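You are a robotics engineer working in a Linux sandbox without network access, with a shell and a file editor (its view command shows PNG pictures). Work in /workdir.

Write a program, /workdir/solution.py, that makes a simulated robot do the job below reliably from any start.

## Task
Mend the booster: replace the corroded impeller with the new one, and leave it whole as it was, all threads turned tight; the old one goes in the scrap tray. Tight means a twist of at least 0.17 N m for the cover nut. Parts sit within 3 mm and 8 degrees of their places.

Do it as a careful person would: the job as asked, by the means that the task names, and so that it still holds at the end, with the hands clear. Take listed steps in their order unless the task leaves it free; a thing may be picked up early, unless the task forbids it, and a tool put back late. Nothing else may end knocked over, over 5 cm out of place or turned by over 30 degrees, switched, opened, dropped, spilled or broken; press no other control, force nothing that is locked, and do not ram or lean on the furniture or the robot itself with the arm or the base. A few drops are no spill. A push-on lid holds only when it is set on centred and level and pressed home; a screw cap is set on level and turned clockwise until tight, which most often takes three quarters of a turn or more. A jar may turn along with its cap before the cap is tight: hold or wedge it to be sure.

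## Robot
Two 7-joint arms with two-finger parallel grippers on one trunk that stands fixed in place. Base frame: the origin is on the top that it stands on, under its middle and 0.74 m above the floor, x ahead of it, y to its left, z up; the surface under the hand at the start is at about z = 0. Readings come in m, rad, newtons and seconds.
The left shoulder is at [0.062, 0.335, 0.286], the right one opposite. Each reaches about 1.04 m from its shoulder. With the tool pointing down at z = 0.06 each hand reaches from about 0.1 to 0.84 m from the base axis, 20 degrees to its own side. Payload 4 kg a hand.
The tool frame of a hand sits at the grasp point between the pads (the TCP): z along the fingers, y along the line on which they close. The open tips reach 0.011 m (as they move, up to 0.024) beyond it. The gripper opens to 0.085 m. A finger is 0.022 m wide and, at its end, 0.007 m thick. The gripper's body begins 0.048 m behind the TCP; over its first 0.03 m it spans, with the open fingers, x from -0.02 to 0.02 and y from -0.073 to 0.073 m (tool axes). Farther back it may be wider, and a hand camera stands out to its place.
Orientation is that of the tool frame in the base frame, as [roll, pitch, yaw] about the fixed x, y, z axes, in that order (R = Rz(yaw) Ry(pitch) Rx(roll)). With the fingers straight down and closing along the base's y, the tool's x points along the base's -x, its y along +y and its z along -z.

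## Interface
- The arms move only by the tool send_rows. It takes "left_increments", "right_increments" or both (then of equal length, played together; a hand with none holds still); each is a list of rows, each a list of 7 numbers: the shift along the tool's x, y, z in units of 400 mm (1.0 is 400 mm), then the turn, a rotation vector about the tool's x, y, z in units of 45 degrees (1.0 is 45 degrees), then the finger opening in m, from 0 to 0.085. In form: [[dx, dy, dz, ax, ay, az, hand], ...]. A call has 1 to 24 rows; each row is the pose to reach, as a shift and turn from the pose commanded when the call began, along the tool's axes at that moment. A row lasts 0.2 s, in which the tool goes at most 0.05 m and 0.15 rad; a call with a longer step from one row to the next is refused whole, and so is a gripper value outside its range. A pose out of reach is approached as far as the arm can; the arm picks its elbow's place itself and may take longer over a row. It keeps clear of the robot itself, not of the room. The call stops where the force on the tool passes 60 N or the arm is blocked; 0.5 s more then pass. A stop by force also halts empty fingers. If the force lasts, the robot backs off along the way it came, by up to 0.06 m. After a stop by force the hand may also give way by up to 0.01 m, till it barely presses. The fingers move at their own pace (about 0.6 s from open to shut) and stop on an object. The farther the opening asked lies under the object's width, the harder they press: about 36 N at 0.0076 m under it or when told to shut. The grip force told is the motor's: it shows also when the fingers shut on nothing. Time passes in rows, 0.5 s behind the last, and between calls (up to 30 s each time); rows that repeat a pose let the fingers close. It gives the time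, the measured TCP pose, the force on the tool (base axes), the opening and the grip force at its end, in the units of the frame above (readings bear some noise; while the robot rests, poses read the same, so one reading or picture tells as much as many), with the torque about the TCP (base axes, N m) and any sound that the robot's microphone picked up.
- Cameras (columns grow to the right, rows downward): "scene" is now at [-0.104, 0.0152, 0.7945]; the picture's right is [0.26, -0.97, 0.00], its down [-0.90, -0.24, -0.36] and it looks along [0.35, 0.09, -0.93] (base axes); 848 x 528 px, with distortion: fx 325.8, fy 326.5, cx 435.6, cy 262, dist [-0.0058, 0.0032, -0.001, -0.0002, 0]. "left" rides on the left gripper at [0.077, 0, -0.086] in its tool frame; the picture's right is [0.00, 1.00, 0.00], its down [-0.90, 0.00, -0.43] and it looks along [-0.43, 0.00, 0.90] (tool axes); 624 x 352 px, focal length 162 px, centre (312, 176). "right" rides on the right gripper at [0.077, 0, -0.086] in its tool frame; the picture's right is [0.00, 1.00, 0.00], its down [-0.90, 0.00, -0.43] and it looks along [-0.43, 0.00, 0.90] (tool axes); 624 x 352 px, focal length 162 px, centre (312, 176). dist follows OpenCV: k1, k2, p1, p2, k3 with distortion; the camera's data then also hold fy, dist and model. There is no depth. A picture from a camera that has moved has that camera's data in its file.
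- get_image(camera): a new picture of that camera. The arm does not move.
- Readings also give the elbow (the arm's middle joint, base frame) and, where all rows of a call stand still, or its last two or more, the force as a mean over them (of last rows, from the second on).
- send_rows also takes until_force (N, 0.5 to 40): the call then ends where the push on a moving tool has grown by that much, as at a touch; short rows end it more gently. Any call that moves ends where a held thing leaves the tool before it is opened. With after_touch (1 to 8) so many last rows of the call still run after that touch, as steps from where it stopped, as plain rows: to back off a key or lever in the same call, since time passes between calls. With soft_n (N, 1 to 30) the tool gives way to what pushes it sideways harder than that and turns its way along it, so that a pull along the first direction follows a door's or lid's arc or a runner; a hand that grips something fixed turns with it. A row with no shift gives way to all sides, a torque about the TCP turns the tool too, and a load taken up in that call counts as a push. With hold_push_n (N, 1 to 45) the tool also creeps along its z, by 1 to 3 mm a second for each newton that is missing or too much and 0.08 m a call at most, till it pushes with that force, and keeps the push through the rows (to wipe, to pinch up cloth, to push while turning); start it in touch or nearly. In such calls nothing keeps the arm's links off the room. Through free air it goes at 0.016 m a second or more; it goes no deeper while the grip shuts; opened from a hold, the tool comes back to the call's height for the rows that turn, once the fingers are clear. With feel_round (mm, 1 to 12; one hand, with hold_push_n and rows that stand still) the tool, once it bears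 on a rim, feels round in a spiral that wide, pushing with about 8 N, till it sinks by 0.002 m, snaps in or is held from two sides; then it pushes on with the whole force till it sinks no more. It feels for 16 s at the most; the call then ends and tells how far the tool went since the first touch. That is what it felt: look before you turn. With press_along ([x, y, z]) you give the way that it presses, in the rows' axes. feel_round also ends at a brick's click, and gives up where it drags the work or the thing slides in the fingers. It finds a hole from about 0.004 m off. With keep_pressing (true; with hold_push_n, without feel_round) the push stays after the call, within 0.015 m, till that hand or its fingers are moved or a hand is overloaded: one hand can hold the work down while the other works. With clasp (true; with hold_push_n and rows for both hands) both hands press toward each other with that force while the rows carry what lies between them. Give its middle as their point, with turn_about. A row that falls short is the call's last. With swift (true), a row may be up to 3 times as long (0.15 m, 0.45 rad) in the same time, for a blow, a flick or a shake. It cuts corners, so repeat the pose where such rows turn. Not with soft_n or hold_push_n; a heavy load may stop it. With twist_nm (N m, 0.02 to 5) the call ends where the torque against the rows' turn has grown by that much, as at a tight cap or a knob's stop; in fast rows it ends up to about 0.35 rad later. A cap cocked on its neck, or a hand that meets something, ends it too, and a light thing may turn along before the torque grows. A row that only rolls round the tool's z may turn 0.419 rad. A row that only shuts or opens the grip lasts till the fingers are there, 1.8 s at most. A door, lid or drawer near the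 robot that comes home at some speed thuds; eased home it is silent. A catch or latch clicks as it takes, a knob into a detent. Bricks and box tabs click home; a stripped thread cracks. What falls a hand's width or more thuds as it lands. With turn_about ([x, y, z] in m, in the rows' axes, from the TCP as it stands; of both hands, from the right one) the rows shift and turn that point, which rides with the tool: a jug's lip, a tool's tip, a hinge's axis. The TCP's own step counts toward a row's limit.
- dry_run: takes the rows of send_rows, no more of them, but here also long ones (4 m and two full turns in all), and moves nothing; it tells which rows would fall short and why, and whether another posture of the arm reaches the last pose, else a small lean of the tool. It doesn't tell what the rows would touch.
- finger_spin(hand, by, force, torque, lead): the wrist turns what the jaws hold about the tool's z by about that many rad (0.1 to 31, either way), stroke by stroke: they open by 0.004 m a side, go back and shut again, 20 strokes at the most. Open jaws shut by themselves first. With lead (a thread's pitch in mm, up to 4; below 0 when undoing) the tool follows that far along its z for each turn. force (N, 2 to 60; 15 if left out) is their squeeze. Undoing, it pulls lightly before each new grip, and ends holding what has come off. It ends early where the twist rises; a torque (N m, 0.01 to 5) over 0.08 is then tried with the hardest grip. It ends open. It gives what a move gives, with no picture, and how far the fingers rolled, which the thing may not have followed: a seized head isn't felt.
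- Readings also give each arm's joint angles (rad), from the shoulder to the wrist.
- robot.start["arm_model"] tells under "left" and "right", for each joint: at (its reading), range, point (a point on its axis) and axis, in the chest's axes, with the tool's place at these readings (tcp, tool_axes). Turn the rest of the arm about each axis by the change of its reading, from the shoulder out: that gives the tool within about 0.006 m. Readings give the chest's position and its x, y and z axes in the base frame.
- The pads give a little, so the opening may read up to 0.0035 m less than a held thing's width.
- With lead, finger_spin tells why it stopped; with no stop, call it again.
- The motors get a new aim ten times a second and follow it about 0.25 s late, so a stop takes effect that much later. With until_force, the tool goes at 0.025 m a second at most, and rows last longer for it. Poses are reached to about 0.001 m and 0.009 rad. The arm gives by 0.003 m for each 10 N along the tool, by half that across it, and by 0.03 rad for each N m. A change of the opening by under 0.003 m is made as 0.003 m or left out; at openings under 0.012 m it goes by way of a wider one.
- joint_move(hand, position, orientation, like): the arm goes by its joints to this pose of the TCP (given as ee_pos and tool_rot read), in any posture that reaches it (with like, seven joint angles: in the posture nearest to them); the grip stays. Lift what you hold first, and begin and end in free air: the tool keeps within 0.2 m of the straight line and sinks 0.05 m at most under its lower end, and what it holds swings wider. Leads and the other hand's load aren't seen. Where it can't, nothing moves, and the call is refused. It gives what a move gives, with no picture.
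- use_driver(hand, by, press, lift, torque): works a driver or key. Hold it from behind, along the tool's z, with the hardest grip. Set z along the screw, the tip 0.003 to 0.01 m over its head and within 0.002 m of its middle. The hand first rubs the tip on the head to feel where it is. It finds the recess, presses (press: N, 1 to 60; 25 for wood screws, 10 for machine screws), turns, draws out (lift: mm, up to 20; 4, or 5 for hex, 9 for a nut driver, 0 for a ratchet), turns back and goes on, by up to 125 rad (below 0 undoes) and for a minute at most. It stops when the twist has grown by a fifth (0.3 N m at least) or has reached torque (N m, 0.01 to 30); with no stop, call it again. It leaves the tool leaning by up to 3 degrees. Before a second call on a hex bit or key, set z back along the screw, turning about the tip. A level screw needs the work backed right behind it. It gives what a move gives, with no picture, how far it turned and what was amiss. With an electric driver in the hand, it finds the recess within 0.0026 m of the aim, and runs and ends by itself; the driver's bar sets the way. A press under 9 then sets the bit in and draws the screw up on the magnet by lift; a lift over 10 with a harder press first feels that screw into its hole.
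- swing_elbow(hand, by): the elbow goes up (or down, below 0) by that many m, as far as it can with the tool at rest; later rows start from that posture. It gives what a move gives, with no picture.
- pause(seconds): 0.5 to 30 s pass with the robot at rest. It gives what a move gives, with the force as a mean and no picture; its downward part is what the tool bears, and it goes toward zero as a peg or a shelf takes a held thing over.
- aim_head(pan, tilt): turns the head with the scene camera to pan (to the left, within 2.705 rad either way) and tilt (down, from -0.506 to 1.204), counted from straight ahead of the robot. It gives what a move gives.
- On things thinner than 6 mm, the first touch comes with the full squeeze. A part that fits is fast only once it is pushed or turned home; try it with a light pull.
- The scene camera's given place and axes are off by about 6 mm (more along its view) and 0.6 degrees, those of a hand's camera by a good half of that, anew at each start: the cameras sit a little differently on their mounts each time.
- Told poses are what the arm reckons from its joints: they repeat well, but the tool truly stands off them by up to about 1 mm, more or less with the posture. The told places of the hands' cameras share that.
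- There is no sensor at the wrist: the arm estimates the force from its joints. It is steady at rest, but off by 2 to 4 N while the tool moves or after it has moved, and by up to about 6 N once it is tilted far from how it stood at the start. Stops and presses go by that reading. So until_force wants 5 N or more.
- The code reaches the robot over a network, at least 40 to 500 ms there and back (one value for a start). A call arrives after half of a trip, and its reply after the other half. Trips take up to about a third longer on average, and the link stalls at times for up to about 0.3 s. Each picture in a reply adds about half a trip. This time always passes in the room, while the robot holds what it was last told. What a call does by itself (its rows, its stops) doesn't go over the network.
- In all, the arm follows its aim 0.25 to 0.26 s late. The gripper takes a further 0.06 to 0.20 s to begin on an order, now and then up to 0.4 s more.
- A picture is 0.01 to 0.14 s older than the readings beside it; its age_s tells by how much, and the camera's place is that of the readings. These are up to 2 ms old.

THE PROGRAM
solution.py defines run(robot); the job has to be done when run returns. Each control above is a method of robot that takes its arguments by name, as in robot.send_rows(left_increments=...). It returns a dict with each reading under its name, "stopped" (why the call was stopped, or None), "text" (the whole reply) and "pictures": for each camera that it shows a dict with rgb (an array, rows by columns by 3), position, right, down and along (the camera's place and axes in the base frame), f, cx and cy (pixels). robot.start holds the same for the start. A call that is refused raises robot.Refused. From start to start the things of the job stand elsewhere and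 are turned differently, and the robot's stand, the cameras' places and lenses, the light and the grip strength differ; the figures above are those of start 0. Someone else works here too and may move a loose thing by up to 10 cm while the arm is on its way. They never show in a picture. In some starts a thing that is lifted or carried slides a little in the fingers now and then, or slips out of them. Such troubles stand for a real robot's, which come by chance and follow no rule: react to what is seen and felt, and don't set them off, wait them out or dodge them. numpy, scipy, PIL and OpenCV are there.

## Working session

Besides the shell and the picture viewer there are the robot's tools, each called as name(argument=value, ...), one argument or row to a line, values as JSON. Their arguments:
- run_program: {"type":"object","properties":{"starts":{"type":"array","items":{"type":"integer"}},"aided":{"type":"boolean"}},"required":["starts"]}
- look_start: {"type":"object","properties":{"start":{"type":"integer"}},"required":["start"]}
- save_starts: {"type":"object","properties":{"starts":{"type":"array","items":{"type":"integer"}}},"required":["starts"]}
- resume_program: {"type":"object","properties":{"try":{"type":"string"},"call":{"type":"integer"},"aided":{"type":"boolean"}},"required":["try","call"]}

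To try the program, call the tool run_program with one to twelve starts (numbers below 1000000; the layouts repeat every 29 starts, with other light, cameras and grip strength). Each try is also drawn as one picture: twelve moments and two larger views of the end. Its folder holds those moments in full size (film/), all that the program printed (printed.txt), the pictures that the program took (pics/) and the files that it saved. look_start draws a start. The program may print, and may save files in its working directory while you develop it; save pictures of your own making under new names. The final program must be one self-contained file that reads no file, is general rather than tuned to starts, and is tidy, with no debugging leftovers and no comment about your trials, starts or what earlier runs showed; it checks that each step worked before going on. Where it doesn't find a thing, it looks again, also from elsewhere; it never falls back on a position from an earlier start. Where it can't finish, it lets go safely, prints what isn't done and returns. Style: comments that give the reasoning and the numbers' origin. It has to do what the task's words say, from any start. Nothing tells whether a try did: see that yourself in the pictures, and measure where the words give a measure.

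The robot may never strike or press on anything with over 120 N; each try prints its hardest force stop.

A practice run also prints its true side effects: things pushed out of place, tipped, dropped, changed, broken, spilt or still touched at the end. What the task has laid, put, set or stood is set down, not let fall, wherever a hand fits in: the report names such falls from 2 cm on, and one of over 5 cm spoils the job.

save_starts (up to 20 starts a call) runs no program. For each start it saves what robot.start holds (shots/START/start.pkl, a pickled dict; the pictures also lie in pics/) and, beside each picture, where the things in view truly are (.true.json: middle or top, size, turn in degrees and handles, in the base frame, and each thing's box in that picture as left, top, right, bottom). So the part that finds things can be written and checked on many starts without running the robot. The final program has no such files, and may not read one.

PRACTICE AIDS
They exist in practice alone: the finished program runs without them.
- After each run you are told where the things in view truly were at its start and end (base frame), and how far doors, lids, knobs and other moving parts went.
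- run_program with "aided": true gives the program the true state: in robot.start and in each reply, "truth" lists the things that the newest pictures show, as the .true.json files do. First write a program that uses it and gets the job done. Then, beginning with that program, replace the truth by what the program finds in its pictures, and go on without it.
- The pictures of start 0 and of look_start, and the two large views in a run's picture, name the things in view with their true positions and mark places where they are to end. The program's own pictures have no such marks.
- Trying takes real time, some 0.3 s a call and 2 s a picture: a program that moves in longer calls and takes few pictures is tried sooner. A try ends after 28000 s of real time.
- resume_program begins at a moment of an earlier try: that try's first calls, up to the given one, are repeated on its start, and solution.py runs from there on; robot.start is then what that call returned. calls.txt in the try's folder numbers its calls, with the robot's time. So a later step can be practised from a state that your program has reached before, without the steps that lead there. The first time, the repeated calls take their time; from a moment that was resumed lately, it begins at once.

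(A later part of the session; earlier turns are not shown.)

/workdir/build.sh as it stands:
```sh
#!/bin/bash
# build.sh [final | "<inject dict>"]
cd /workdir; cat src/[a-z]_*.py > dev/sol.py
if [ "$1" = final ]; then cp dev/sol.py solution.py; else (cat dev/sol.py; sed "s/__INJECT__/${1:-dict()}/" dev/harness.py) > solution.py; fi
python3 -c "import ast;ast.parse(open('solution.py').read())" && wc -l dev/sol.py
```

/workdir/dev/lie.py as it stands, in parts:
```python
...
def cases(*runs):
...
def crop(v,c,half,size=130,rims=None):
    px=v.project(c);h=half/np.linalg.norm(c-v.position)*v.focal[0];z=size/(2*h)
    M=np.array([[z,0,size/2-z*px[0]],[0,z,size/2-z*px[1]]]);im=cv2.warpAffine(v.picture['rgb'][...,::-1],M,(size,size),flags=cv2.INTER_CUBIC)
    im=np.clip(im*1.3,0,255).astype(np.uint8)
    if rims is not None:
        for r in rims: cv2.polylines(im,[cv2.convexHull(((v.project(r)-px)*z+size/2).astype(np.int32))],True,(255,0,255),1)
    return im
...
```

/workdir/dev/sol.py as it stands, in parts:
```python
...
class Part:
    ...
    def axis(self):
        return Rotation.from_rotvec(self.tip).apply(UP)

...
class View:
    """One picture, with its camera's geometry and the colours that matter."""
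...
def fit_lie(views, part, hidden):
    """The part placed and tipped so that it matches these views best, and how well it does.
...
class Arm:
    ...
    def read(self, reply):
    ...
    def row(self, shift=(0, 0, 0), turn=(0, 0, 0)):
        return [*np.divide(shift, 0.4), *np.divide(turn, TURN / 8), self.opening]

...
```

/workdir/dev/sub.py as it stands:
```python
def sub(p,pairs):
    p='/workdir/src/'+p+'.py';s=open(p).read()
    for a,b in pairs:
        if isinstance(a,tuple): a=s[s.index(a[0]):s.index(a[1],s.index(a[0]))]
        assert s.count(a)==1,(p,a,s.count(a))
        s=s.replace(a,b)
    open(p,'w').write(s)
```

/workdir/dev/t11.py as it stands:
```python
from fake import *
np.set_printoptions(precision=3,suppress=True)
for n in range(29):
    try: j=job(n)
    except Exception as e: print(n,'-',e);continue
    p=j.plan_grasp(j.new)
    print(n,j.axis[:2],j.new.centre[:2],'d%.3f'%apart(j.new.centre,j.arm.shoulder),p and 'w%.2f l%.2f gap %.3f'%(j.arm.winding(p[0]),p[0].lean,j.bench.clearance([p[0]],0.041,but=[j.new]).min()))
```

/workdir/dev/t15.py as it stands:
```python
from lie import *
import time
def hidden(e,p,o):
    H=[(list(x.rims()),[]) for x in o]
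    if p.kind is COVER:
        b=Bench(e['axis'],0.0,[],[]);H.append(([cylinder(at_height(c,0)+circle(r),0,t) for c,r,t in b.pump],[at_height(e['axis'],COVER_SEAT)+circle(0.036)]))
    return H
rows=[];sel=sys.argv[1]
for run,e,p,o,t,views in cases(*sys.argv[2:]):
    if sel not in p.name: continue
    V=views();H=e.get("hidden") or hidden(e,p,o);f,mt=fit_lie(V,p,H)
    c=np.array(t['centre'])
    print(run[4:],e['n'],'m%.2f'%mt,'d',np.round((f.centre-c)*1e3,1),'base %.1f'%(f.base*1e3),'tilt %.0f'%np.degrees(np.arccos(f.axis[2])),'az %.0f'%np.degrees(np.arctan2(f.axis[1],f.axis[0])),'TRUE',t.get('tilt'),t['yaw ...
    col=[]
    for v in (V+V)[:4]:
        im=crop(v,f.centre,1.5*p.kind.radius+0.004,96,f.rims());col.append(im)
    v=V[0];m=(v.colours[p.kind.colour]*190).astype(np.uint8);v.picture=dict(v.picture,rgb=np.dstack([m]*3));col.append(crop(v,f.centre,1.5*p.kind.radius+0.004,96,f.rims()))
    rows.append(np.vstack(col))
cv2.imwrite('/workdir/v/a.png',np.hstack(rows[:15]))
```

run_program(
  starts=[1,4,6,8,12,13,14,23],
  aided=true,
)

```text
start 1: the program ran to its end; ended at 22 s after 8 calls; force stops 0; side effects: none; picture: runs/022_start1/film.png
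truly, at the start (base frame, m): new impeller middle [0.167, -0.202, 0.012], turned -44.0 degrees; pump cover middle [0.239, -0.08, 0.166], turned -90.0 degrees; cover nut middle [0.277, -0.127, 0.167], turned -90.0 degrees; cover nut middle [0.277, -0.033, 0.167], turned -90.0 degrees; cover nut middle [0.196, -0.08, 0.167], turned -90.0 degrees; booster scrap top [0.26, 0.12, 0.004], turned -90.0 degrees; leaflet middle [0.524, 0.064, 0.133], turned -83.0 degrees; scrap tray middle [0.26, 0.12, 0.014], turned -90.0 degrees
truly, at the end (base frame, m): new impeller middle [0.167, -0.202, 0.012], turned -44.0 degrees; pump cover middle [0.239, -0.08, 0.166], turned -90.0 degrees; cover nut middle [0.277, -0.127, 0.167], turned -90.0 degrees; cover nut middle [0.277, -0.033, 0.167], turned -90.0 degrees; cover nut middle [0.196, -0.08, 0.167], turned -90.0 degrees; booster scrap top [0.26, 0.12, 0.004], turned -90.0 degrees; scrap tray middle [0.26, 0.12, 0.014], turned -90.0 degrees; leaflet middle [0.524, 0.064, 0.133], turned -83.0 degrees
0, in g
    try: r=f(self,*a,**k)
           ~^^^^^^^^^^^^^
  File "solution.py", line 894, in survey
    overview, axis, yaw = self.find_pump()
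                          ~~~~~~~~~~~~~~^^
  File "solution.py", line 886, in find_pump
    view = arm.look()
  File "solution.py", line 1576, in _look
    v=_lk(self);v._n=_ST['n'];v._w=self.width;return v
  File "solution.py", line 637, in look
    self.read(reply)
    ~~~~~~~~~^^^^^^^
  File "solution.py", line 565, in read
    point = np.array(reply[self.side + '_ee_pos'])
                     ~~~~~^^^^^^^^^^^^^^^^^^^^^^^
KeyError: 'right_ee_pos'

clock 22.1

start 4: the program ran to its end; ended at 20 s after 8 calls; force stops 0; side effects: none; picture: runs/022_start4/film.png
truly, at the start (base frame, m): new impeller middle [0.245, -0.198, 0.012], turned 1.0 degrees; pump cover middle [0.239, -0.03, 0.166], turned -90.0 degrees; cover nut middle [0.277, -0.077, 0.167], turned -90.0 degrees; cover nut middle [0.277, 0.017, 0.167], turned -90.0 degrees; cover nut middle [0.196, -0.03, 0.167], turned -90.0 degrees; booster scrap top [0.256, 0.113, 0.004], turned -175.0 degrees; leaflet middle [0.511, 0.146, 0.133], turned -77.0 degrees; scrap tray middle [0.256, 0.113, 0.014], turned -175.0 degrees
truly, at the end (base frame, m): new impeller middle [0.245, -0.198, 0.012], turned 1.0 degrees; pump cover middle [0.239, -0.03, 0.166], turned -90.0 degrees; cover nut middle [0.277, -0.077, 0.167], turned -90.0 degrees; cover nut middle [0.277, 0.017, 0.167], turned -90.0 degrees; cover nut middle [0.196, -0.03, 0.167], turned -90.0 degrees; booster scrap top [0.256, 0.113, 0.004], turned -175.0 degrees; scrap tray middle [0.256, 0.113, 0.014], turned -175.0 degrees; leaflet middle [0.511, 0.146, 0.133], turned -77.0 degrees
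0, in g
    try: r=f(self,*a,**k)
           ~^^^^^^^^^^^^^
  File "solution.py", line 894, in survey
    overview, axis, yaw = self.find_pump()
                          ~~~~~~~~~~~~~~^^
  File "solution.py", line 886, in find_pump
    view = arm.look()
  File "solution.py", line 1576, in _look
    v=_lk(self);v._n=_ST['n'];v._w=self.width;return v
  File "solution.py", line 637, in look
    self.read(reply)
    ~~~~~~~~~^^^^^^^
  File "solution.py", line 565, in read
    point = np.array(reply[self.side + '_ee_pos'])
                     ~~~~~^^^^^^^^^^^^^^^^^^^^^^^
KeyError: 'right_ee_pos'

clock 20.3

start 6: the program ran to its end; ended at 23 s after 8 calls; force stops 0; side effects: none; picture: runs/022_start6/film.png
truly, at the start (base frame, m): new impeller middle [0.003, -0.126, 0.012], turned 123.0 degrees; pump cover middle [0.189, -0.08, 0.166], turned -90.0 degrees; cover nut middle [0.227, -0.127, 0.167], turned -90.0 degrees; cover nut middle [0.227, -0.033, 0.167], turned -90.0 degrees; cover nut middle [0.146, -0.08, 0.167], turned -90.0 degrees; booster scrap top [0.21, 0.12, 0.004], turned -90.0 degrees; leaflet middle [0.396, 0.036, 0.133], turned -94.0 degrees; white slat middle [0.365, -0.535, 0.033], turned -90.0 degrees; green slat middle [0.323, -0.535, 0.033], turned -90.0 degrees; white slat middle [0.281, -0.535, 0.033], turned -90.0 degrees; thumb nut middle [0.346, -0.392, 0.008], turned -90.0 degrees; white slat middle [0.239, -0.535, 0.033], turned -90.0 degrees; leaflet middle [0.726, -0.425, 0.133], turned 90.0 degrees; thumb nut middle [0.289, -0.392, 0.008], turned -90.0 degrees; slat board middle [0.26, -0.535, 0.009], turned -90.0 degrees; green slat middle [0.197, -0.535, 0.033], turned -90.0 degrees
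truly, at the end (base frame, m): new impeller middle [0.003, -0.126, 0.012], turned 123.0 degrees; pump cover middle [0.189, -0.08, 0.166], turned -90.0 degrees; cover nut middle [0.227, -0.127, 0.167], turned -90.0 degrees; cover nut middle [0.227, -0.033, 0.167], turned -90.0 degrees; cover nut middle [0.146, -0.08, 0.167], turned -90.0 degrees; booster scrap top [0.21, 0.12, 0.004], turned -90.0 degrees; leaflet middle [0.396, 0.036, 0.133], turned -94.0 degrees; scrap tray middle [0.21, 0.12, 0.014], turned -90.0 degrees; thumb nut middle [0.175, -0.392, 0.008], turned -90.0 degrees; thumb nut middle [0.232, -0.392, 0.008], turned -90.0 degrees
0, in g
    try: r=f(self,*a,**k)
           ~^^^^^^^^^^^^^
  File "solution.py", line 894, in survey
    overview, axis, yaw = self.find_pump()
                          ~~~~~~~~~~~~~~^^
  File "solution.py", line 886, in find_pump
    view = arm.look()
  File "solution.py", line 1576, in _look
    v=_lk(self);v._n=_ST['n'];v._w=self.width;return v
  File "solution.py", line 637, in look
    self.read(reply)
    ~~~~~~~~~^^^^^^^
  File "solution.py", line 565, in read
    point = np.array(reply[self.side + '_ee_pos'])
                     ~~~~~^^^^^^^^^^^^^^^^^^^^^^^
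KeyError: 'right_ee_pos'

clock 22.3

start 8: the program ran to its end; ended at 23 s after 8 calls; force stops 0; side effects: none; picture: runs/022_start8/film.png
truly, at the start (base frame, m): new impeller middle [0.09, -0.181, 0.012], turned 21.0 degrees; pump cover middle [0.239, -0.13, 0.166], turned -90.0 degrees; cover nut middle [0.277, -0.177, 0.167], turned -90.0 degrees; cover nut middle [0.277, -0.083, 0.167], turned -90.0 degrees; cover nut middle [0.196, -0.13, 0.167], turned -90.0 degrees; booster scrap top [0.26, 0.07, 0.004], turned -90.0 degrees; green slat middle [0.373, -0.585, 0.033], turned -90.0 degrees; white slat middle [0.331, -0.585, 0.033], turned -90.0 degrees; white slat middle [0.415, -0.585, 0.033], turned -90.0 degrees; white slat middle [0.289, -0.585, 0.033], turned -90.0 degrees; leaflet middle [0.562, 0.074, 0.133], turned -91.0 degrees; thumb nut middle [0.339, -0.442, 0.008], turned -90.0 degrees; thumb nut middle [0.396, -0.442, 0.008], turned -90.0 degrees; green slat middle [0.247, -0.585, 0.033], turned -90.0 degrees; slat board middle [0.31, -0.585, 0.009], turned -90.0 degrees; thumb nut middle [0.282, -0.442, 0.008], turned -90.0 degrees
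truly, at the end (base frame, m): new impeller middle [0.09, -0.181, 0.012], turned 21.0 degrees; pump cover middle [0.239, -0.13, 0.166], turned -90.0 degrees; cover nut middle [0.277, -0.177, 0.167], turned -90.0 degrees; cover nut middle [0.277, -0.083, 0.167], turned -90.0 degrees; cover nut middle [0.196, -0.13, 0.167], turned -90.0 degrees; booster scrap top [0.26, 0.07, 0.004], turned -90.0 degrees; scrap tray middle [0.26, 0.07, 0.014], turned -90.0 degrees; leaflet middle [0.562, 0.074, 0.133], turned -91.0 degrees
0, in g
    try: r=f(self,*a,**k)
           ~^^^^^^^^^^^^^
  File "solution.py", line 894, in survey
    overview, axis, yaw = self.find_pump()
                          ~~~~~~~~~~~~~~^^
  File "solution.py", line 886, in find_pump
    view = arm.look()
  File "solution.py", line 1576, in _look
    v=_lk(self);v._n=_ST['n'];v._w=self.width;return v
  File "solution.py", line 637, in look
    self.read(reply)
    ~~~~~~~~~^^^^^^^
  File "solution.py", line 565, in read
    point = np.array(reply[self.side + '_ee_pos'])
                     ~~~~~^^^^^^^^^^^^^^^^^^^^^^^
KeyError: 'right_ee_pos'

clock 22.2

start 12: the program ran to its end; ended at 20 s after 8 calls; force stops 0; side effects: none; picture: runs/022_start12/film.png
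truly, at the start (base frame, m): new impeller middle [0.122, -0.147, 0.012], turned 91.0 degrees; pump cover middle [0.239, -0.03, 0.166], turned -90.0 degrees; cover nut middle [0.277, -0.077, 0.167], turned -90.0 degrees; cover nut middle [0.277, 0.017, 0.167], turned -90.0 degrees; cover nut middle [0.196, -0.03, 0.167], turned -90.0 degrees; booster scrap top [0.26, 0.17, 0.004], turned -90.0 degrees; leaflet middle [0.522, 0.24, 0.133], turned -104.0 degrees; scrap tray middle [0.26, 0.17, 0.014], turned -90.0 degrees; thumb nut middle [0.339, -0.342, 0.008], turned -90.0 degrees; thumb nut middle [0.396, -0.342, 0.008], turned -90.0 degrees; thumb nut middle [0.282, -0.342, 0.008], turned -90.0 degrees
truly, at the end (base frame, m): new impeller middle [0.122, -0.147, 0.012], turned 91.0 degrees; pump cover middle [0.239, -0.03, 0.166], turned -90.0 degrees; cover nut middle [0.277, -0.077, 0.167], turned -90.0 degrees; cover nut middle [0.277, 0.017, 0.167], turned -90.0 degrees; cover nut middle [0.196, -0.03, 0.167], turned -90.0 degrees; booster scrap top [0.26, 0.17, 0.004], turned -90.0 degrees; scrap tray middle [0.26, 0.17, 0.014], turned -90.0 degrees; leaflet middle [0.522, 0.24, 0.133], turned -104.0 degrees
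0, in g
    try: r=f(self,*a,**k)
           ~^^^^^^^^^^^^^
  File "solution.py", line 894, in survey
    overview, axis, yaw = self.find_pump()
                          ~~~~~~~~~~~~~~^^
  File "solution.py", line 886, in find_pump
    view = arm.look()
  File "solution.py", line 1576, in _look
    v=_lk(self);v._n=_ST['n'];v._w=self.width;return v
  File "solution.py", line 637, in look
    self.read(reply)
    ~~~~~~~~~^^^^^^^
  File "solution.py", line 565, in read
    point = np.array(reply[self.side + '_ee_pos'])
                     ~~~~~^^^^^^^^^^^^^^^^^^^^^^^
KeyError: 'right_ee_pos'

clock 19.5

start 13: the program ran to its end; ended at 22 s after 8 calls; force stops 0; side effects: none; picture: runs/022_start13/film.png
truly, at the start (base frame, m): new impeller middle [0.23, -0.215, 0.012], turned -46.0 degrees; pump cover middle [0.189, -0.08, 0.166], turned -90.0 degrees; cover nut middle [0.227, -0.127, 0.167], turned -90.0 degrees; cover nut middle [0.227, -0.033, 0.167], turned -90.0 degrees; cover nut middle [0.146, -0.08, 0.167], turned -90.0 degrees; booster scrap top [0.21, 0.12, 0.004], turned -90.0 degrees; leaflet middle [0.488, 0.171, 0.133], turned -92.0 degrees
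truly, at the end (base frame, m): new impeller middle [0.23, -0.215, 0.012], turned -46.0 degrees; pump cover middle [0.189, -0.08, 0.166], turned -90.0 degrees; cover nut middle [0.227, -0.127, 0.167], turned -90.0 degrees; cover nut middle [0.227, -0.033, 0.167], turned -90.0 degrees; cover nut middle [0.146, -0.08, 0.167], turned -90.0 degrees; booster scrap top [0.21, 0.12, 0.004], turned -90.0 degrees; scrap tray middle [0.21, 0.12, 0.014], turned -90.0 degrees; leaflet middle [0.488, 0.171, 0.133], turned -92.0 degrees
0, in g
    try: r=f(self,*a,**k)
           ~^^^^^^^^^^^^^
  File "solution.py", line 894, in survey
    overview, axis, yaw = self.find_pump()
                          ~~~~~~~~~~~~~~^^
  File "solution.py", line 886, in find_pump
    view = arm.look()
  File "solution.py", line 1576, in _look
    v=_lk(self);v._n=_ST['n'];v._w=self.width;return v
  File "solution.py", line 637, in look
    self.read(reply)
    ~~~~~~~~~^^^^^^^
  File "solution.py", line 565, in read
    point = np.array(reply[self.side + '_ee_pos'])
                     ~~~~~^^^^^^^^^^^^^^^^^^^^^^^
KeyError: 'right_ee_pos'

clock 22.2

start 14: the program ran to its end; ended at 24 s after 8 calls; force stops 0; side effects: none; picture: runs/022_start14/film.png
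truly, at the start (base frame, m): new impeller middle [0.144, -0.218, 0.012], turned 107.0 degrees; pump cover middle [0.189, -0.08, 0.166], turned -90.0 degrees; cover nut middle [0.227, -0.127, 0.167], turned -90.0 degrees; cover nut middle [0.227, -0.033, 0.167], turned -90.0 degrees; cover nut middle [0.146, -0.08, 0.167], turned -90.0 degrees; booster scrap top [0.21, 0.12, 0.004], turned -90.0 degrees; leaflet middle [0.483, 0.171, 0.133], turned -75.0 degrees
truly, at the end (base frame, m): new impeller middle [0.144, -0.218, 0.012], turned 107.0 degrees; pump cover middle [0.189, -0.08, 0.166], turned -90.0 degrees; cover nut middle [0.227, -0.127, 0.167], turned -90.0 degrees; cover nut middle [0.227, -0.033, 0.167], turned -90.0 degrees; cover nut middle [0.146, -0.08, 0.167], turned -90.0 degrees; booster scrap top [0.21, 0.12, 0.004], turned -90.0 degrees; scrap tray middle [0.21, 0.12, 0.014], turned -90.0 degrees; leaflet middle [0.483, 0.171, 0.133], turned -75.0 degrees
0, in g
    try: r=f(self,*a,**k)
           ~^^^^^^^^^^^^^
  File "solution.py", line 894, in survey
    overview, axis, yaw = self.find_pump()
                          ~~~~~~~~~~~~~~^^
  File "solution.py", line 886, in find_pump
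    view = arm.look()
  File "solution.py", line 1576, in _look
    v=_lk(self);v._n=_ST['n'];v._w=self.width;return v
  File "solution.py", line 637, in look
    self.read(reply)
    ~~~~~~~~~^^^^^^^
  File "solution.py", line 565, in read
    point = np.array(reply[self.side + '_ee_pos'])
                     ~~~~~^^^^^^^^^^^^^^^^^^^^^^^
KeyError: 'right_ee_pos'

clock 23.5

start 23: the program ran to its end; ended at 21 s after 8 calls; force stops 0; side effects: none; picture: runs/022_start23/film.png
truly, at the start (base frame, m): new impeller middle [0.411, -0.147, 0.012], turned -164.0 degrees; pump cover middle [0.239, -0.03, 0.166], turned -90.0 degrees; cover nut middle [0.277, -0.077, 0.167], turned -90.0 degrees; cover nut middle [0.277, 0.017, 0.167], turned -90.0 degrees; cover nut middle [0.196, -0.03, 0.167], turned -90.0 degrees; booster scrap top [0.26, 0.17, 0.004], turned -90.0 degrees; leaflet middle [0.565, 0.169, 0.133], turned -73.0 degrees; scrap tray middle [0.26, 0.17, 0.014], turned -90.0 degrees; thumb nut middle [0.339, -0.342, 0.008], turned -90.0 degrees
truly, at the end (base frame, m): new impeller middle [0.411, -0.147, 0.012], turned -164.0 degrees; pump cover middle [0.239, -0.03, 0.166], turned -90.0 degrees; cover nut middle [0.277, -0.077, 0.167], turned -90.0 degrees; cover nut middle [0.277, 0.017, 0.167], turned -90.0 degrees; cover nut middle [0.196, -0.03, 0.167], turned -90.0 degrees; booster scrap top [0.26, 0.17, 0.004], turned -90.0 degrees; scrap tray middle [0.26, 0.17, 0.014], turned -90.0 degrees
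0, in g
    try: r=f(self,*a,**k)
           ~^^^^^^^^^^^^^
  File "solution.py", line 894, in survey
    overview, axis, yaw = self.find_pump()
                          ~~~~~~~~~~~~~~^^
  File "solution.py", line 886, in find_pump
    view = arm.look()
  File "solution.py", line 1576, in _look
    v=_lk(self);v._n=_ST['n'];v._w=self.width;return v
  File "solution.py", line 637, in look
    self.read(reply)
    ~~~~~~~~~^^^^^^^
  File "solution.py", line 565, in read
    point = np.array(reply[self.side + '_ee_pos'])
                     ~~~~~^^^^^^^^^^^^^^^^^^^^^^^
KeyError: 'right_ee_pos'

clock 20.3
```

```bash
cd /workdir/dev && python3 - <<'E'
from sub import sub
sub('c_arm',[(('        """A picture, and fresh readings','    def row('),
'''        """A picture, taken at rest, as the arm may creep by 1 mm after a move."""
        self.read(self.robot.pause(seconds=0.5))
        picture = self.robot.get_image(camera=self.side)['pictures'][self.side]
        return View(picture, self.mount, self.width)

''')])
E
cd .. && ./build.sh "dict(nut=0.7,cover=1,corroded=1,new=1,max=1,seed=1)"
```

```text
1517 dev/sol.py
```

run_program(
  starts=[6],
  aided=true,
)

```text
start 6: the program ran to its end; ended at 909 s after 446 calls; force stops 0; side effects: none; picture: runs/023_start6/film.png
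truly, at the start (base frame, m): new impeller middle [0.003, -0.126, 0.012], turned 123.0 degrees; pump cover middle [0.189, -0.08, 0.166], turned -90.0 degrees; cover nut middle [0.227, -0.127, 0.167], turned -90.0 degrees; cover nut middle [0.227, -0.033, 0.167], turned -90.0 degrees; cover nut middle [0.146, -0.08, 0.167], turned -90.0 degrees; booster scrap top [0.21, 0.12, 0.004], turned -90.0 degrees; leaflet middle [0.396, 0.036, 0.133], turned -94.0 degrees; white slat middle [0.365, -0.535, 0.033], turned -90.0 degrees; green slat middle [0.323, -0.535, 0.033], turned -90.0 degrees; white slat middle [0.281, -0.535, 0.033], turned -90.0 degrees; thumb nut middle [0.346, -0.392, 0.008], turned -90.0 degrees; white slat middle [0.239, -0.535, 0.033], turned -90.0 degrees; leaflet middle [0.726, -0.425, 0.133], turned 90.0 degrees; thumb nut middle [0.289, -0.392, 0.008], turned -90.0 degrees; slat board middle [0.26, -0.535, 0.009], turned -90.0 degrees; green slat middle [0.197, -0.535, 0.033], turned -90.0 degrees
truly, at the end (base frame, m): new impeller middle [0.003, -0.126, 0.012], turned 123.0 degrees; pump cover middle [0.189, -0.08, 0.166], turned -90.0 degrees; cover nut middle [0.351, -0.246, 0.009], turned 91.0 degrees; cover nut middle [0.283, -0.088, 0.009], turned 159.0 degrees; cover nut middle [0.146, -0.08, 0.167], turned -90.0 degrees; booster scrap top [0.21, 0.12, 0.004], turned -90.0 degrees; white slat middle [0.365, -0.535, 0.033], turned -90.0 degrees; green slat middle [0.323, -0.535, 0.033], turned -90.0 degrees; white slat middle [0.281, -0.535, 0.033], turned -90.0 degrees; thumb nut middle [0.346, -0.392, 0.008], turned -90.0 degrees; thumb nut middle [0.289, -0.392, 0.008], turned -90.0 degrees; white slat middle [0.239, -0.535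, 0.033], turned -90.0 degrees; thumb nut middle [0.232, -0.392, 0.008], turned -90.0 degrees; slat board middle [0.26, -0.535, 0.009], turned -90.0 degrees; green slat middle [0.197, -0.535, 0.033], turned -90.0 degrees
INJ 80 first nut slipped out of the hand; INJ 304 second nut slipped out of the hand; 370 second nut is lost or out of reach; 438 second nut is lost or out of reach; Stopped, as the second nut is lost or out of reach. Not done: take the second nut off; take the third nut off; take the cover off; lay the corroded impeller in the tray; fit the new impeller; fit the cover; screw the first nut tight; screw the second nut tight; screw the third nut tight
clock 908.9
```

```bash
cd /workdir && grep -v " go \| pic \| dry " runs/023_start6/log.txt | awk '$1>=80 && $1<=370' | grep "fit_lie\|plan_grasp\|!!\|grip\|park\|< search" | grep -v "> plan" | cut -c1-180; cd dev; python3 t15.py nut 023_start6 | cut -c1-100
```

```text
  80  201.0    !! set_down Astray the first nut slipped out of the hand
  81  202.3  > park
 114  260.6    fit_lie 2 (<first nut [ 0.253  -0.167   0.0125] 33.2 axis [-0.99 -0.14  0.08]>,0.590) base 0.0000 TRUE d=[ 1.  -1.   0.5] yaw 101.0 tilt 90 1.4s
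 114  260.6  < search True 
 114  260.6  > park
 146  318.4    fit_lie 4 (<first nut [ 0.2517 -0.167   0.0123] 18.1 axis [0.14 0.99 0.03]>,0.453) base 0.0000 TRUE d=[-0.3 -1.   0.3] yaw 101.0 tilt 90 2.3s
 171  358.9  < search True 
 172  358.9  < plan_grasp (([ 0.251 -0.167  0.031] h-1.97 l-0.20),0.025) 
 174  368.8  > grip <first nut [ 0.2517 -0.167   0.0123] 18.1 axis [0.14 0.99 0.03]> ([ 0.251 -0.167  0.031] h-1.97 l-0.20) 0.025
 190  406.8  > park
 221  457.2    fit_lie 4 (<first nut [0.5378 0.0306 0.0135] 25.4 axis [-0.92 -0.35 -0.17]>,1.029) base 0.0000 TRUE d=[-0.2 -0.4  0.5] yaw 106.0 tilt 90 2.7s
 221  457.2  < search True 
 222  457.2  < plan_grasp (([0.538 0.031 0.031] h0.37 l-0.20),0.025) 
 223  466.7  > grip <first nut [0.5378 0.0306 0.0135] 25.4 axis [-0.92 -0.35 -0.17]> ([0.538 0.031 0.031] h0.37 l-0.20) 0.025
 263  538.9    fit_lie 4 (<first nut [ 0.3509 -0.2465  0.0094] -21.7 axis [-0.02  0.06  1.  ]>,1.076) base 0.0000 TRUE d=[-0.1 -0.5  0.4] yaw 91.0 tilt 0 3.4s
 263  538.9  < search True 
 264  538.9  < plan_grasp (([ 0.351 -0.246  0.031] h-1.28 l0.00),0.025) 
 304  661.0    !! set_down Astray the second nut slipped out of the hand
 305  662.3  > park
 338  718.0    fit_lie 3 (<second nut [ 0.2826 -0.0862  0.0096] -23.0 axis [ 0.02 -0.09  1.  ]>,1.099) base 0.0000 TRUE d=[-0.4  1.8  0.6] yaw 159.0 tilt 180 2.0s
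 338  718.0  < search True 
 338  718.0  > park
 370  773.4    fit_lie 3 (<second nut [ 0.2831 -0.0863  0.0099] 21.8 axis [0.09 0.12 0.99]>,0.671) base 0.0000 TRUE d=[0.1 1.7 0.9] yaw 159.0 tilt 180 1.7s
 370  773.4  < search True 
 370  773.4  !! retrieve Lost the second nut is lost or out of reach
start6 114 m0.59 d [ 1.  -1.   0.5] base 0.0 tilt 85 az -172 TRUE 90 101.0
start6 221 m1.03 d [-0.2 -0.4  0.5] base 0.0 tilt 100 az -159 TRUE 90 106.0
start6 263 m1.08 d [-0.1 -0.5  0.4] base 0.0 tilt 4 az 107 TRUE 0 91.0
start6 338 m1.10 d [-0.4  1.8  0.6] base 0.0 tilt 5 az -79 TRUE 180 159.0
start6 370 m0.67 d [0.1 1.7 0.9] base 0.0 tilt 9 az 52 TRUE 180 159.0
```

View /workdir/runs/023_start6/film.png

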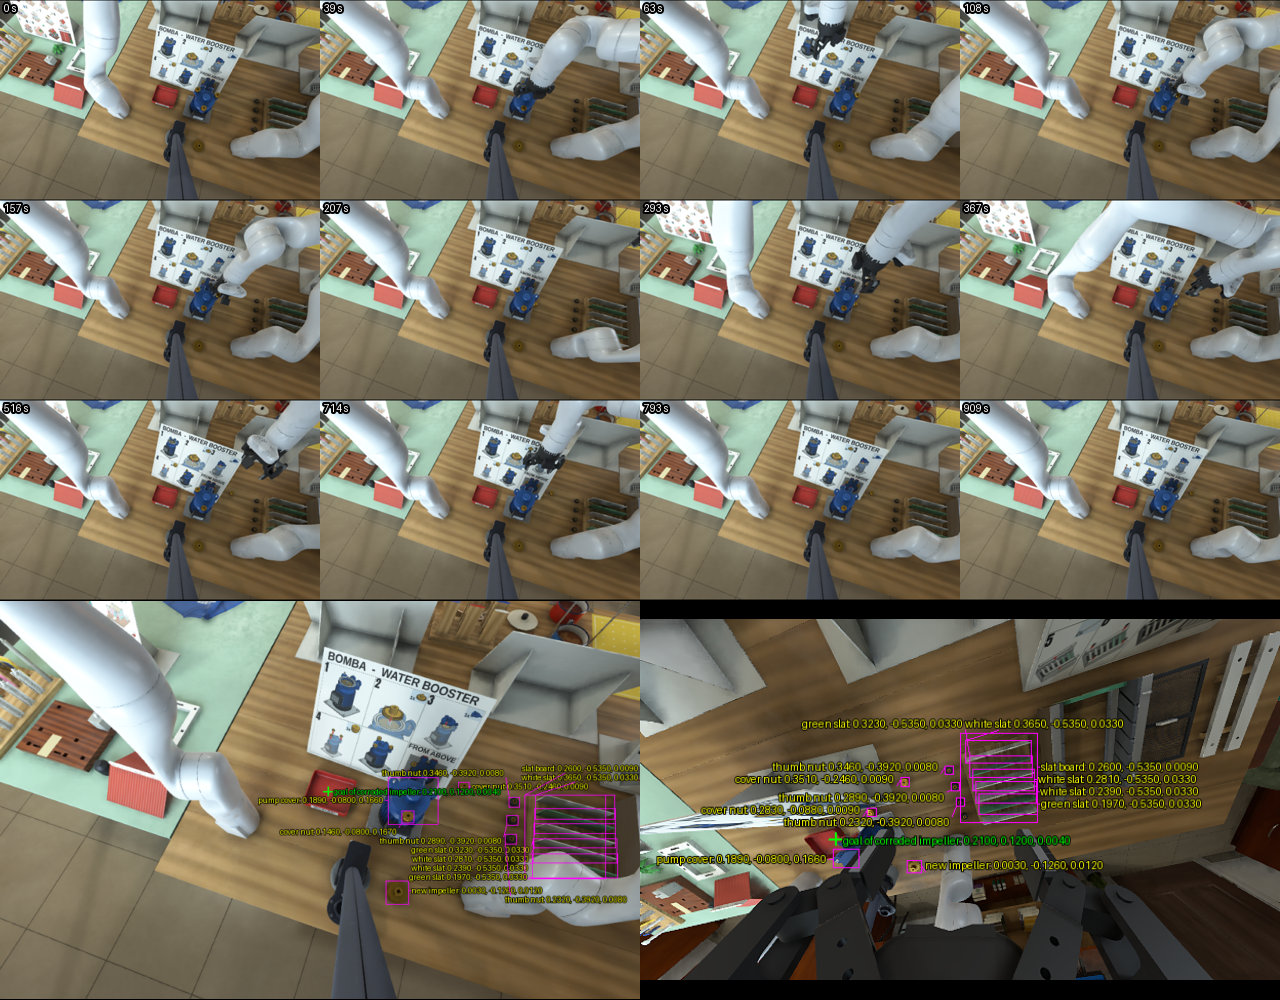

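```bash
cd /workdir/dev && cat > t19.py <<'E'
from lie import *
# upright vs upside-down nuts: big crops
cols=[]
for run,e,p,o,t,views in cases(*sys.argv[1:]):
    if 'nut' not in p.name or t is None: continue
    c=np.array(t['centre'])
    if t.get('tilt',0) not in(0,180) or np.linalg.norm(c-p.centre)>0.02 or c[2]>0.01: continue
    V=views()
    if len(V)<2: continue
    f,m=fit_lie(V,p,e['hidden'])
    if m<0.3: continue
    print(run[2:],e['n'],'m%.2f'%m,'tilt %.0f'%np.degrees(np.arccos(f.axis[2])),'TRUE',t.get('tilt'),end=' | ')
    if t.get('tilt')==180 or len(cols)<2: cols.append(np.vstack([crop(v,c,0.02,128) for v in (V+V)[:4]]))
cv2.imwrite('/workdir/v/a.png',np.hstack(cols[:12]))
E
python3 t19.py 020 021 023
```

```text
0_start15 342 m1.28 tilt 0 TRUE 0 | 0_start9 183 m1.10 tilt 180 TRUE 180 | 0_start9 216 m1.16 tilt 180 TRUE 180 | 0_start9 290 m1.28 tilt 0 TRUE 0 | 1_start10 186 m0.61 tilt 2 TRUE 0 | 1_start10 487 m0.80 tilt 3 TRUE 0 | 1_start10 558 m1.08 tilt 0 TRUE 0 | 1_start2 145 m1.29 tilt 0 TRUE 0 | 1_start21 173 m1.06 tilt 1 TRUE 0 | 1_start21 243 m1.20 tilt 2 TRUE 0 | 1_start21 887 m1.22 tilt 3 TRUE 0 | 1_start21 929 m1.08 tilt 0 TRUE 0 | 1_start21 1099 m1.19 tilt 0 TRUE 0 | 1_start3 359 m0.76 tilt 2 TRUE 0 | 1_start3 809 m1.09 tilt 0 TRUE 0 | 1_start7 140 m1.17 tilt 0 TRUE 0 | 1_start7 210 m1.12 tilt 180 TRUE 180 | 1_start7 283 m1.17 tilt 0 TRUE 0 | 1_start7 705 m1.26 tilt 0 TRUE 0 | 3_start6 263 m1.08 tilt 4 TRUE 0 | 3_start6 338 m1.10 tilt 5 TRUE 180 | 3_start6 370 m0.67 tilt 9 TRUE 180 | 
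```

View /workdir/v/a.png

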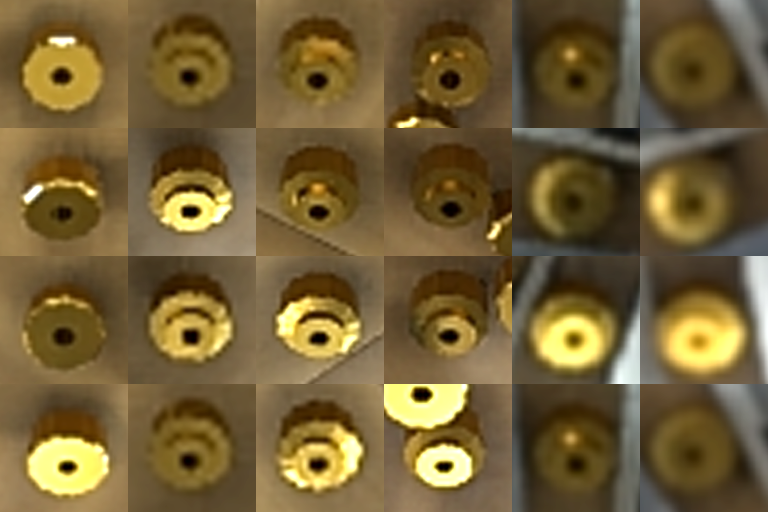

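```bash
cd /workdir/dev && cat fake.py; python3 t11.py 2>&1 | cut -c1-100
```

```text
import sys;sys.path.insert(0,'/workdir/dev')
from data import *;from sol import *
class R:
    class Refused(Exception): pass
    def __init__(s,n): s.start=start(n)
    def dry_run(s,**k): return {'text':''}
def job(n):
    j=Job(R(n));T=truth(n);c=np.mean([t['centre'] for t in named(T,'cover nut')],axis=0);j.axis=at_height(c,0)
    nuts=[np.array(t['centre']) for t in named(T,'cover nut')]
    cy=named(T,'pump cover')[0]['yaw'];j.pipes=np.radians(cy+90)
    j.worker=j.arm=min(j.arms,key=lambda a:apart(a.shoulder,j.axis))
    j.bench=Bench(j.axis,j.pipes,[a.shoulder for a in j.arms],j.parts)
    j.bench.gap=np.ones((141,141,40));j.bench.floor_gap=np.ones((141,141))
    j.tray.centre=np.array(named(T,'scrap tray')[0]['centre'])
    j.new.centre=np.array(named(T,'new impeller')[0]['centre'])
    j.route=lambda *a:[]
    return j
0 [ 0.2  -0.08] [ 0.057 -0.104] d0.225 w1.50 l-0.50 gap 0.005
1 [ 0.25 -0.08] [ 0.167 -0.202] d0.164 w-0.86 l-0.50 gap 0.012
2 [ 0.25 -0.03] [ 0.309 -0.196] d0.284 w0.01 l0.00 gap 0.047
3 [ 0.25 -0.03] [ 0.269 -0.274] d0.220 w-0.02 l-0.20 gap 0.052
4 [ 0.25 -0.03] [ 0.245 -0.198] d0.228 w-0.12 l-0.20 gap 0.030
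5 - list index out of range
6 - list index out of range
7 [ 0.25 -0.03] [ 0.298 -0.208] d0.267 w0.03 l0.00 gap 0.053
8 - list index out of range
9 - list index out of range
10 [ 0.25 -0.03] [ 0.432 -0.153] d0.417 w0.08 l0.00 gap 0.053
11 [ 0.25 -0.03] [ 0.391 -0.173] d0.368 w0.07 l0.00 gap 0.053
12 [ 0.25 -0.03] [ 0.122 -0.147] d0.198 w0.31 l-0.20 gap 0.019
13 - list index out of range
14 - list index out of range
15 - list index out of range
16 [ 0.25 -0.08] [ 0.136 -0.012] d0.330 w0.74 l0.00 gap 0.006
17 [ 0.25 -0.03] [ 0.09 -0.13] d0.206 w-0.13 l-0.20 gap 0.019
18 [ 0.25 -0.03] [ 0.209 -0.158] d0.230 w-1.36 l-0.50 gap 0.030
19 [ 0.25 -0.08] [ 0.123 -0.068] d0.269 w1.26 l0.00 gap 0.004
20 [ 0.25 -0.03] [ 0.127 -0.006] d0.336 w0.98 l0.00 gap 0.006
21 [0.25 0.57] [0.214 0.366] d0.162 w0.05 l-0.35 gap 0.051
22 [ 0.25 -0.03] [ 0.261 -0.188] d0.247 w-0.37 l-0.20 gap 0.030
23 [ 0.25 -0.03] [ 0.411 -0.147] d0.396 w0.03 l0.00 gap 0.049
24 [ 0.25 -0.03] [ 0.354 -0.148] d0.351 w0.49 l0.00 gap 0.027
25 [ 0.25 -0.03] [ 0.043 -0.1  ] d0.236 w-0.85 l-0.20 gap 0.004
26 [ 0.25 -0.03] [ 0.256 -0.169] d0.258 w-1.21 l-0.20 gap 0.031
27 - list index out of range
28 - list index out of range
```

```bash
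cd /workdir && ./build.sh
```

```text
1517 dev/sol.py
```

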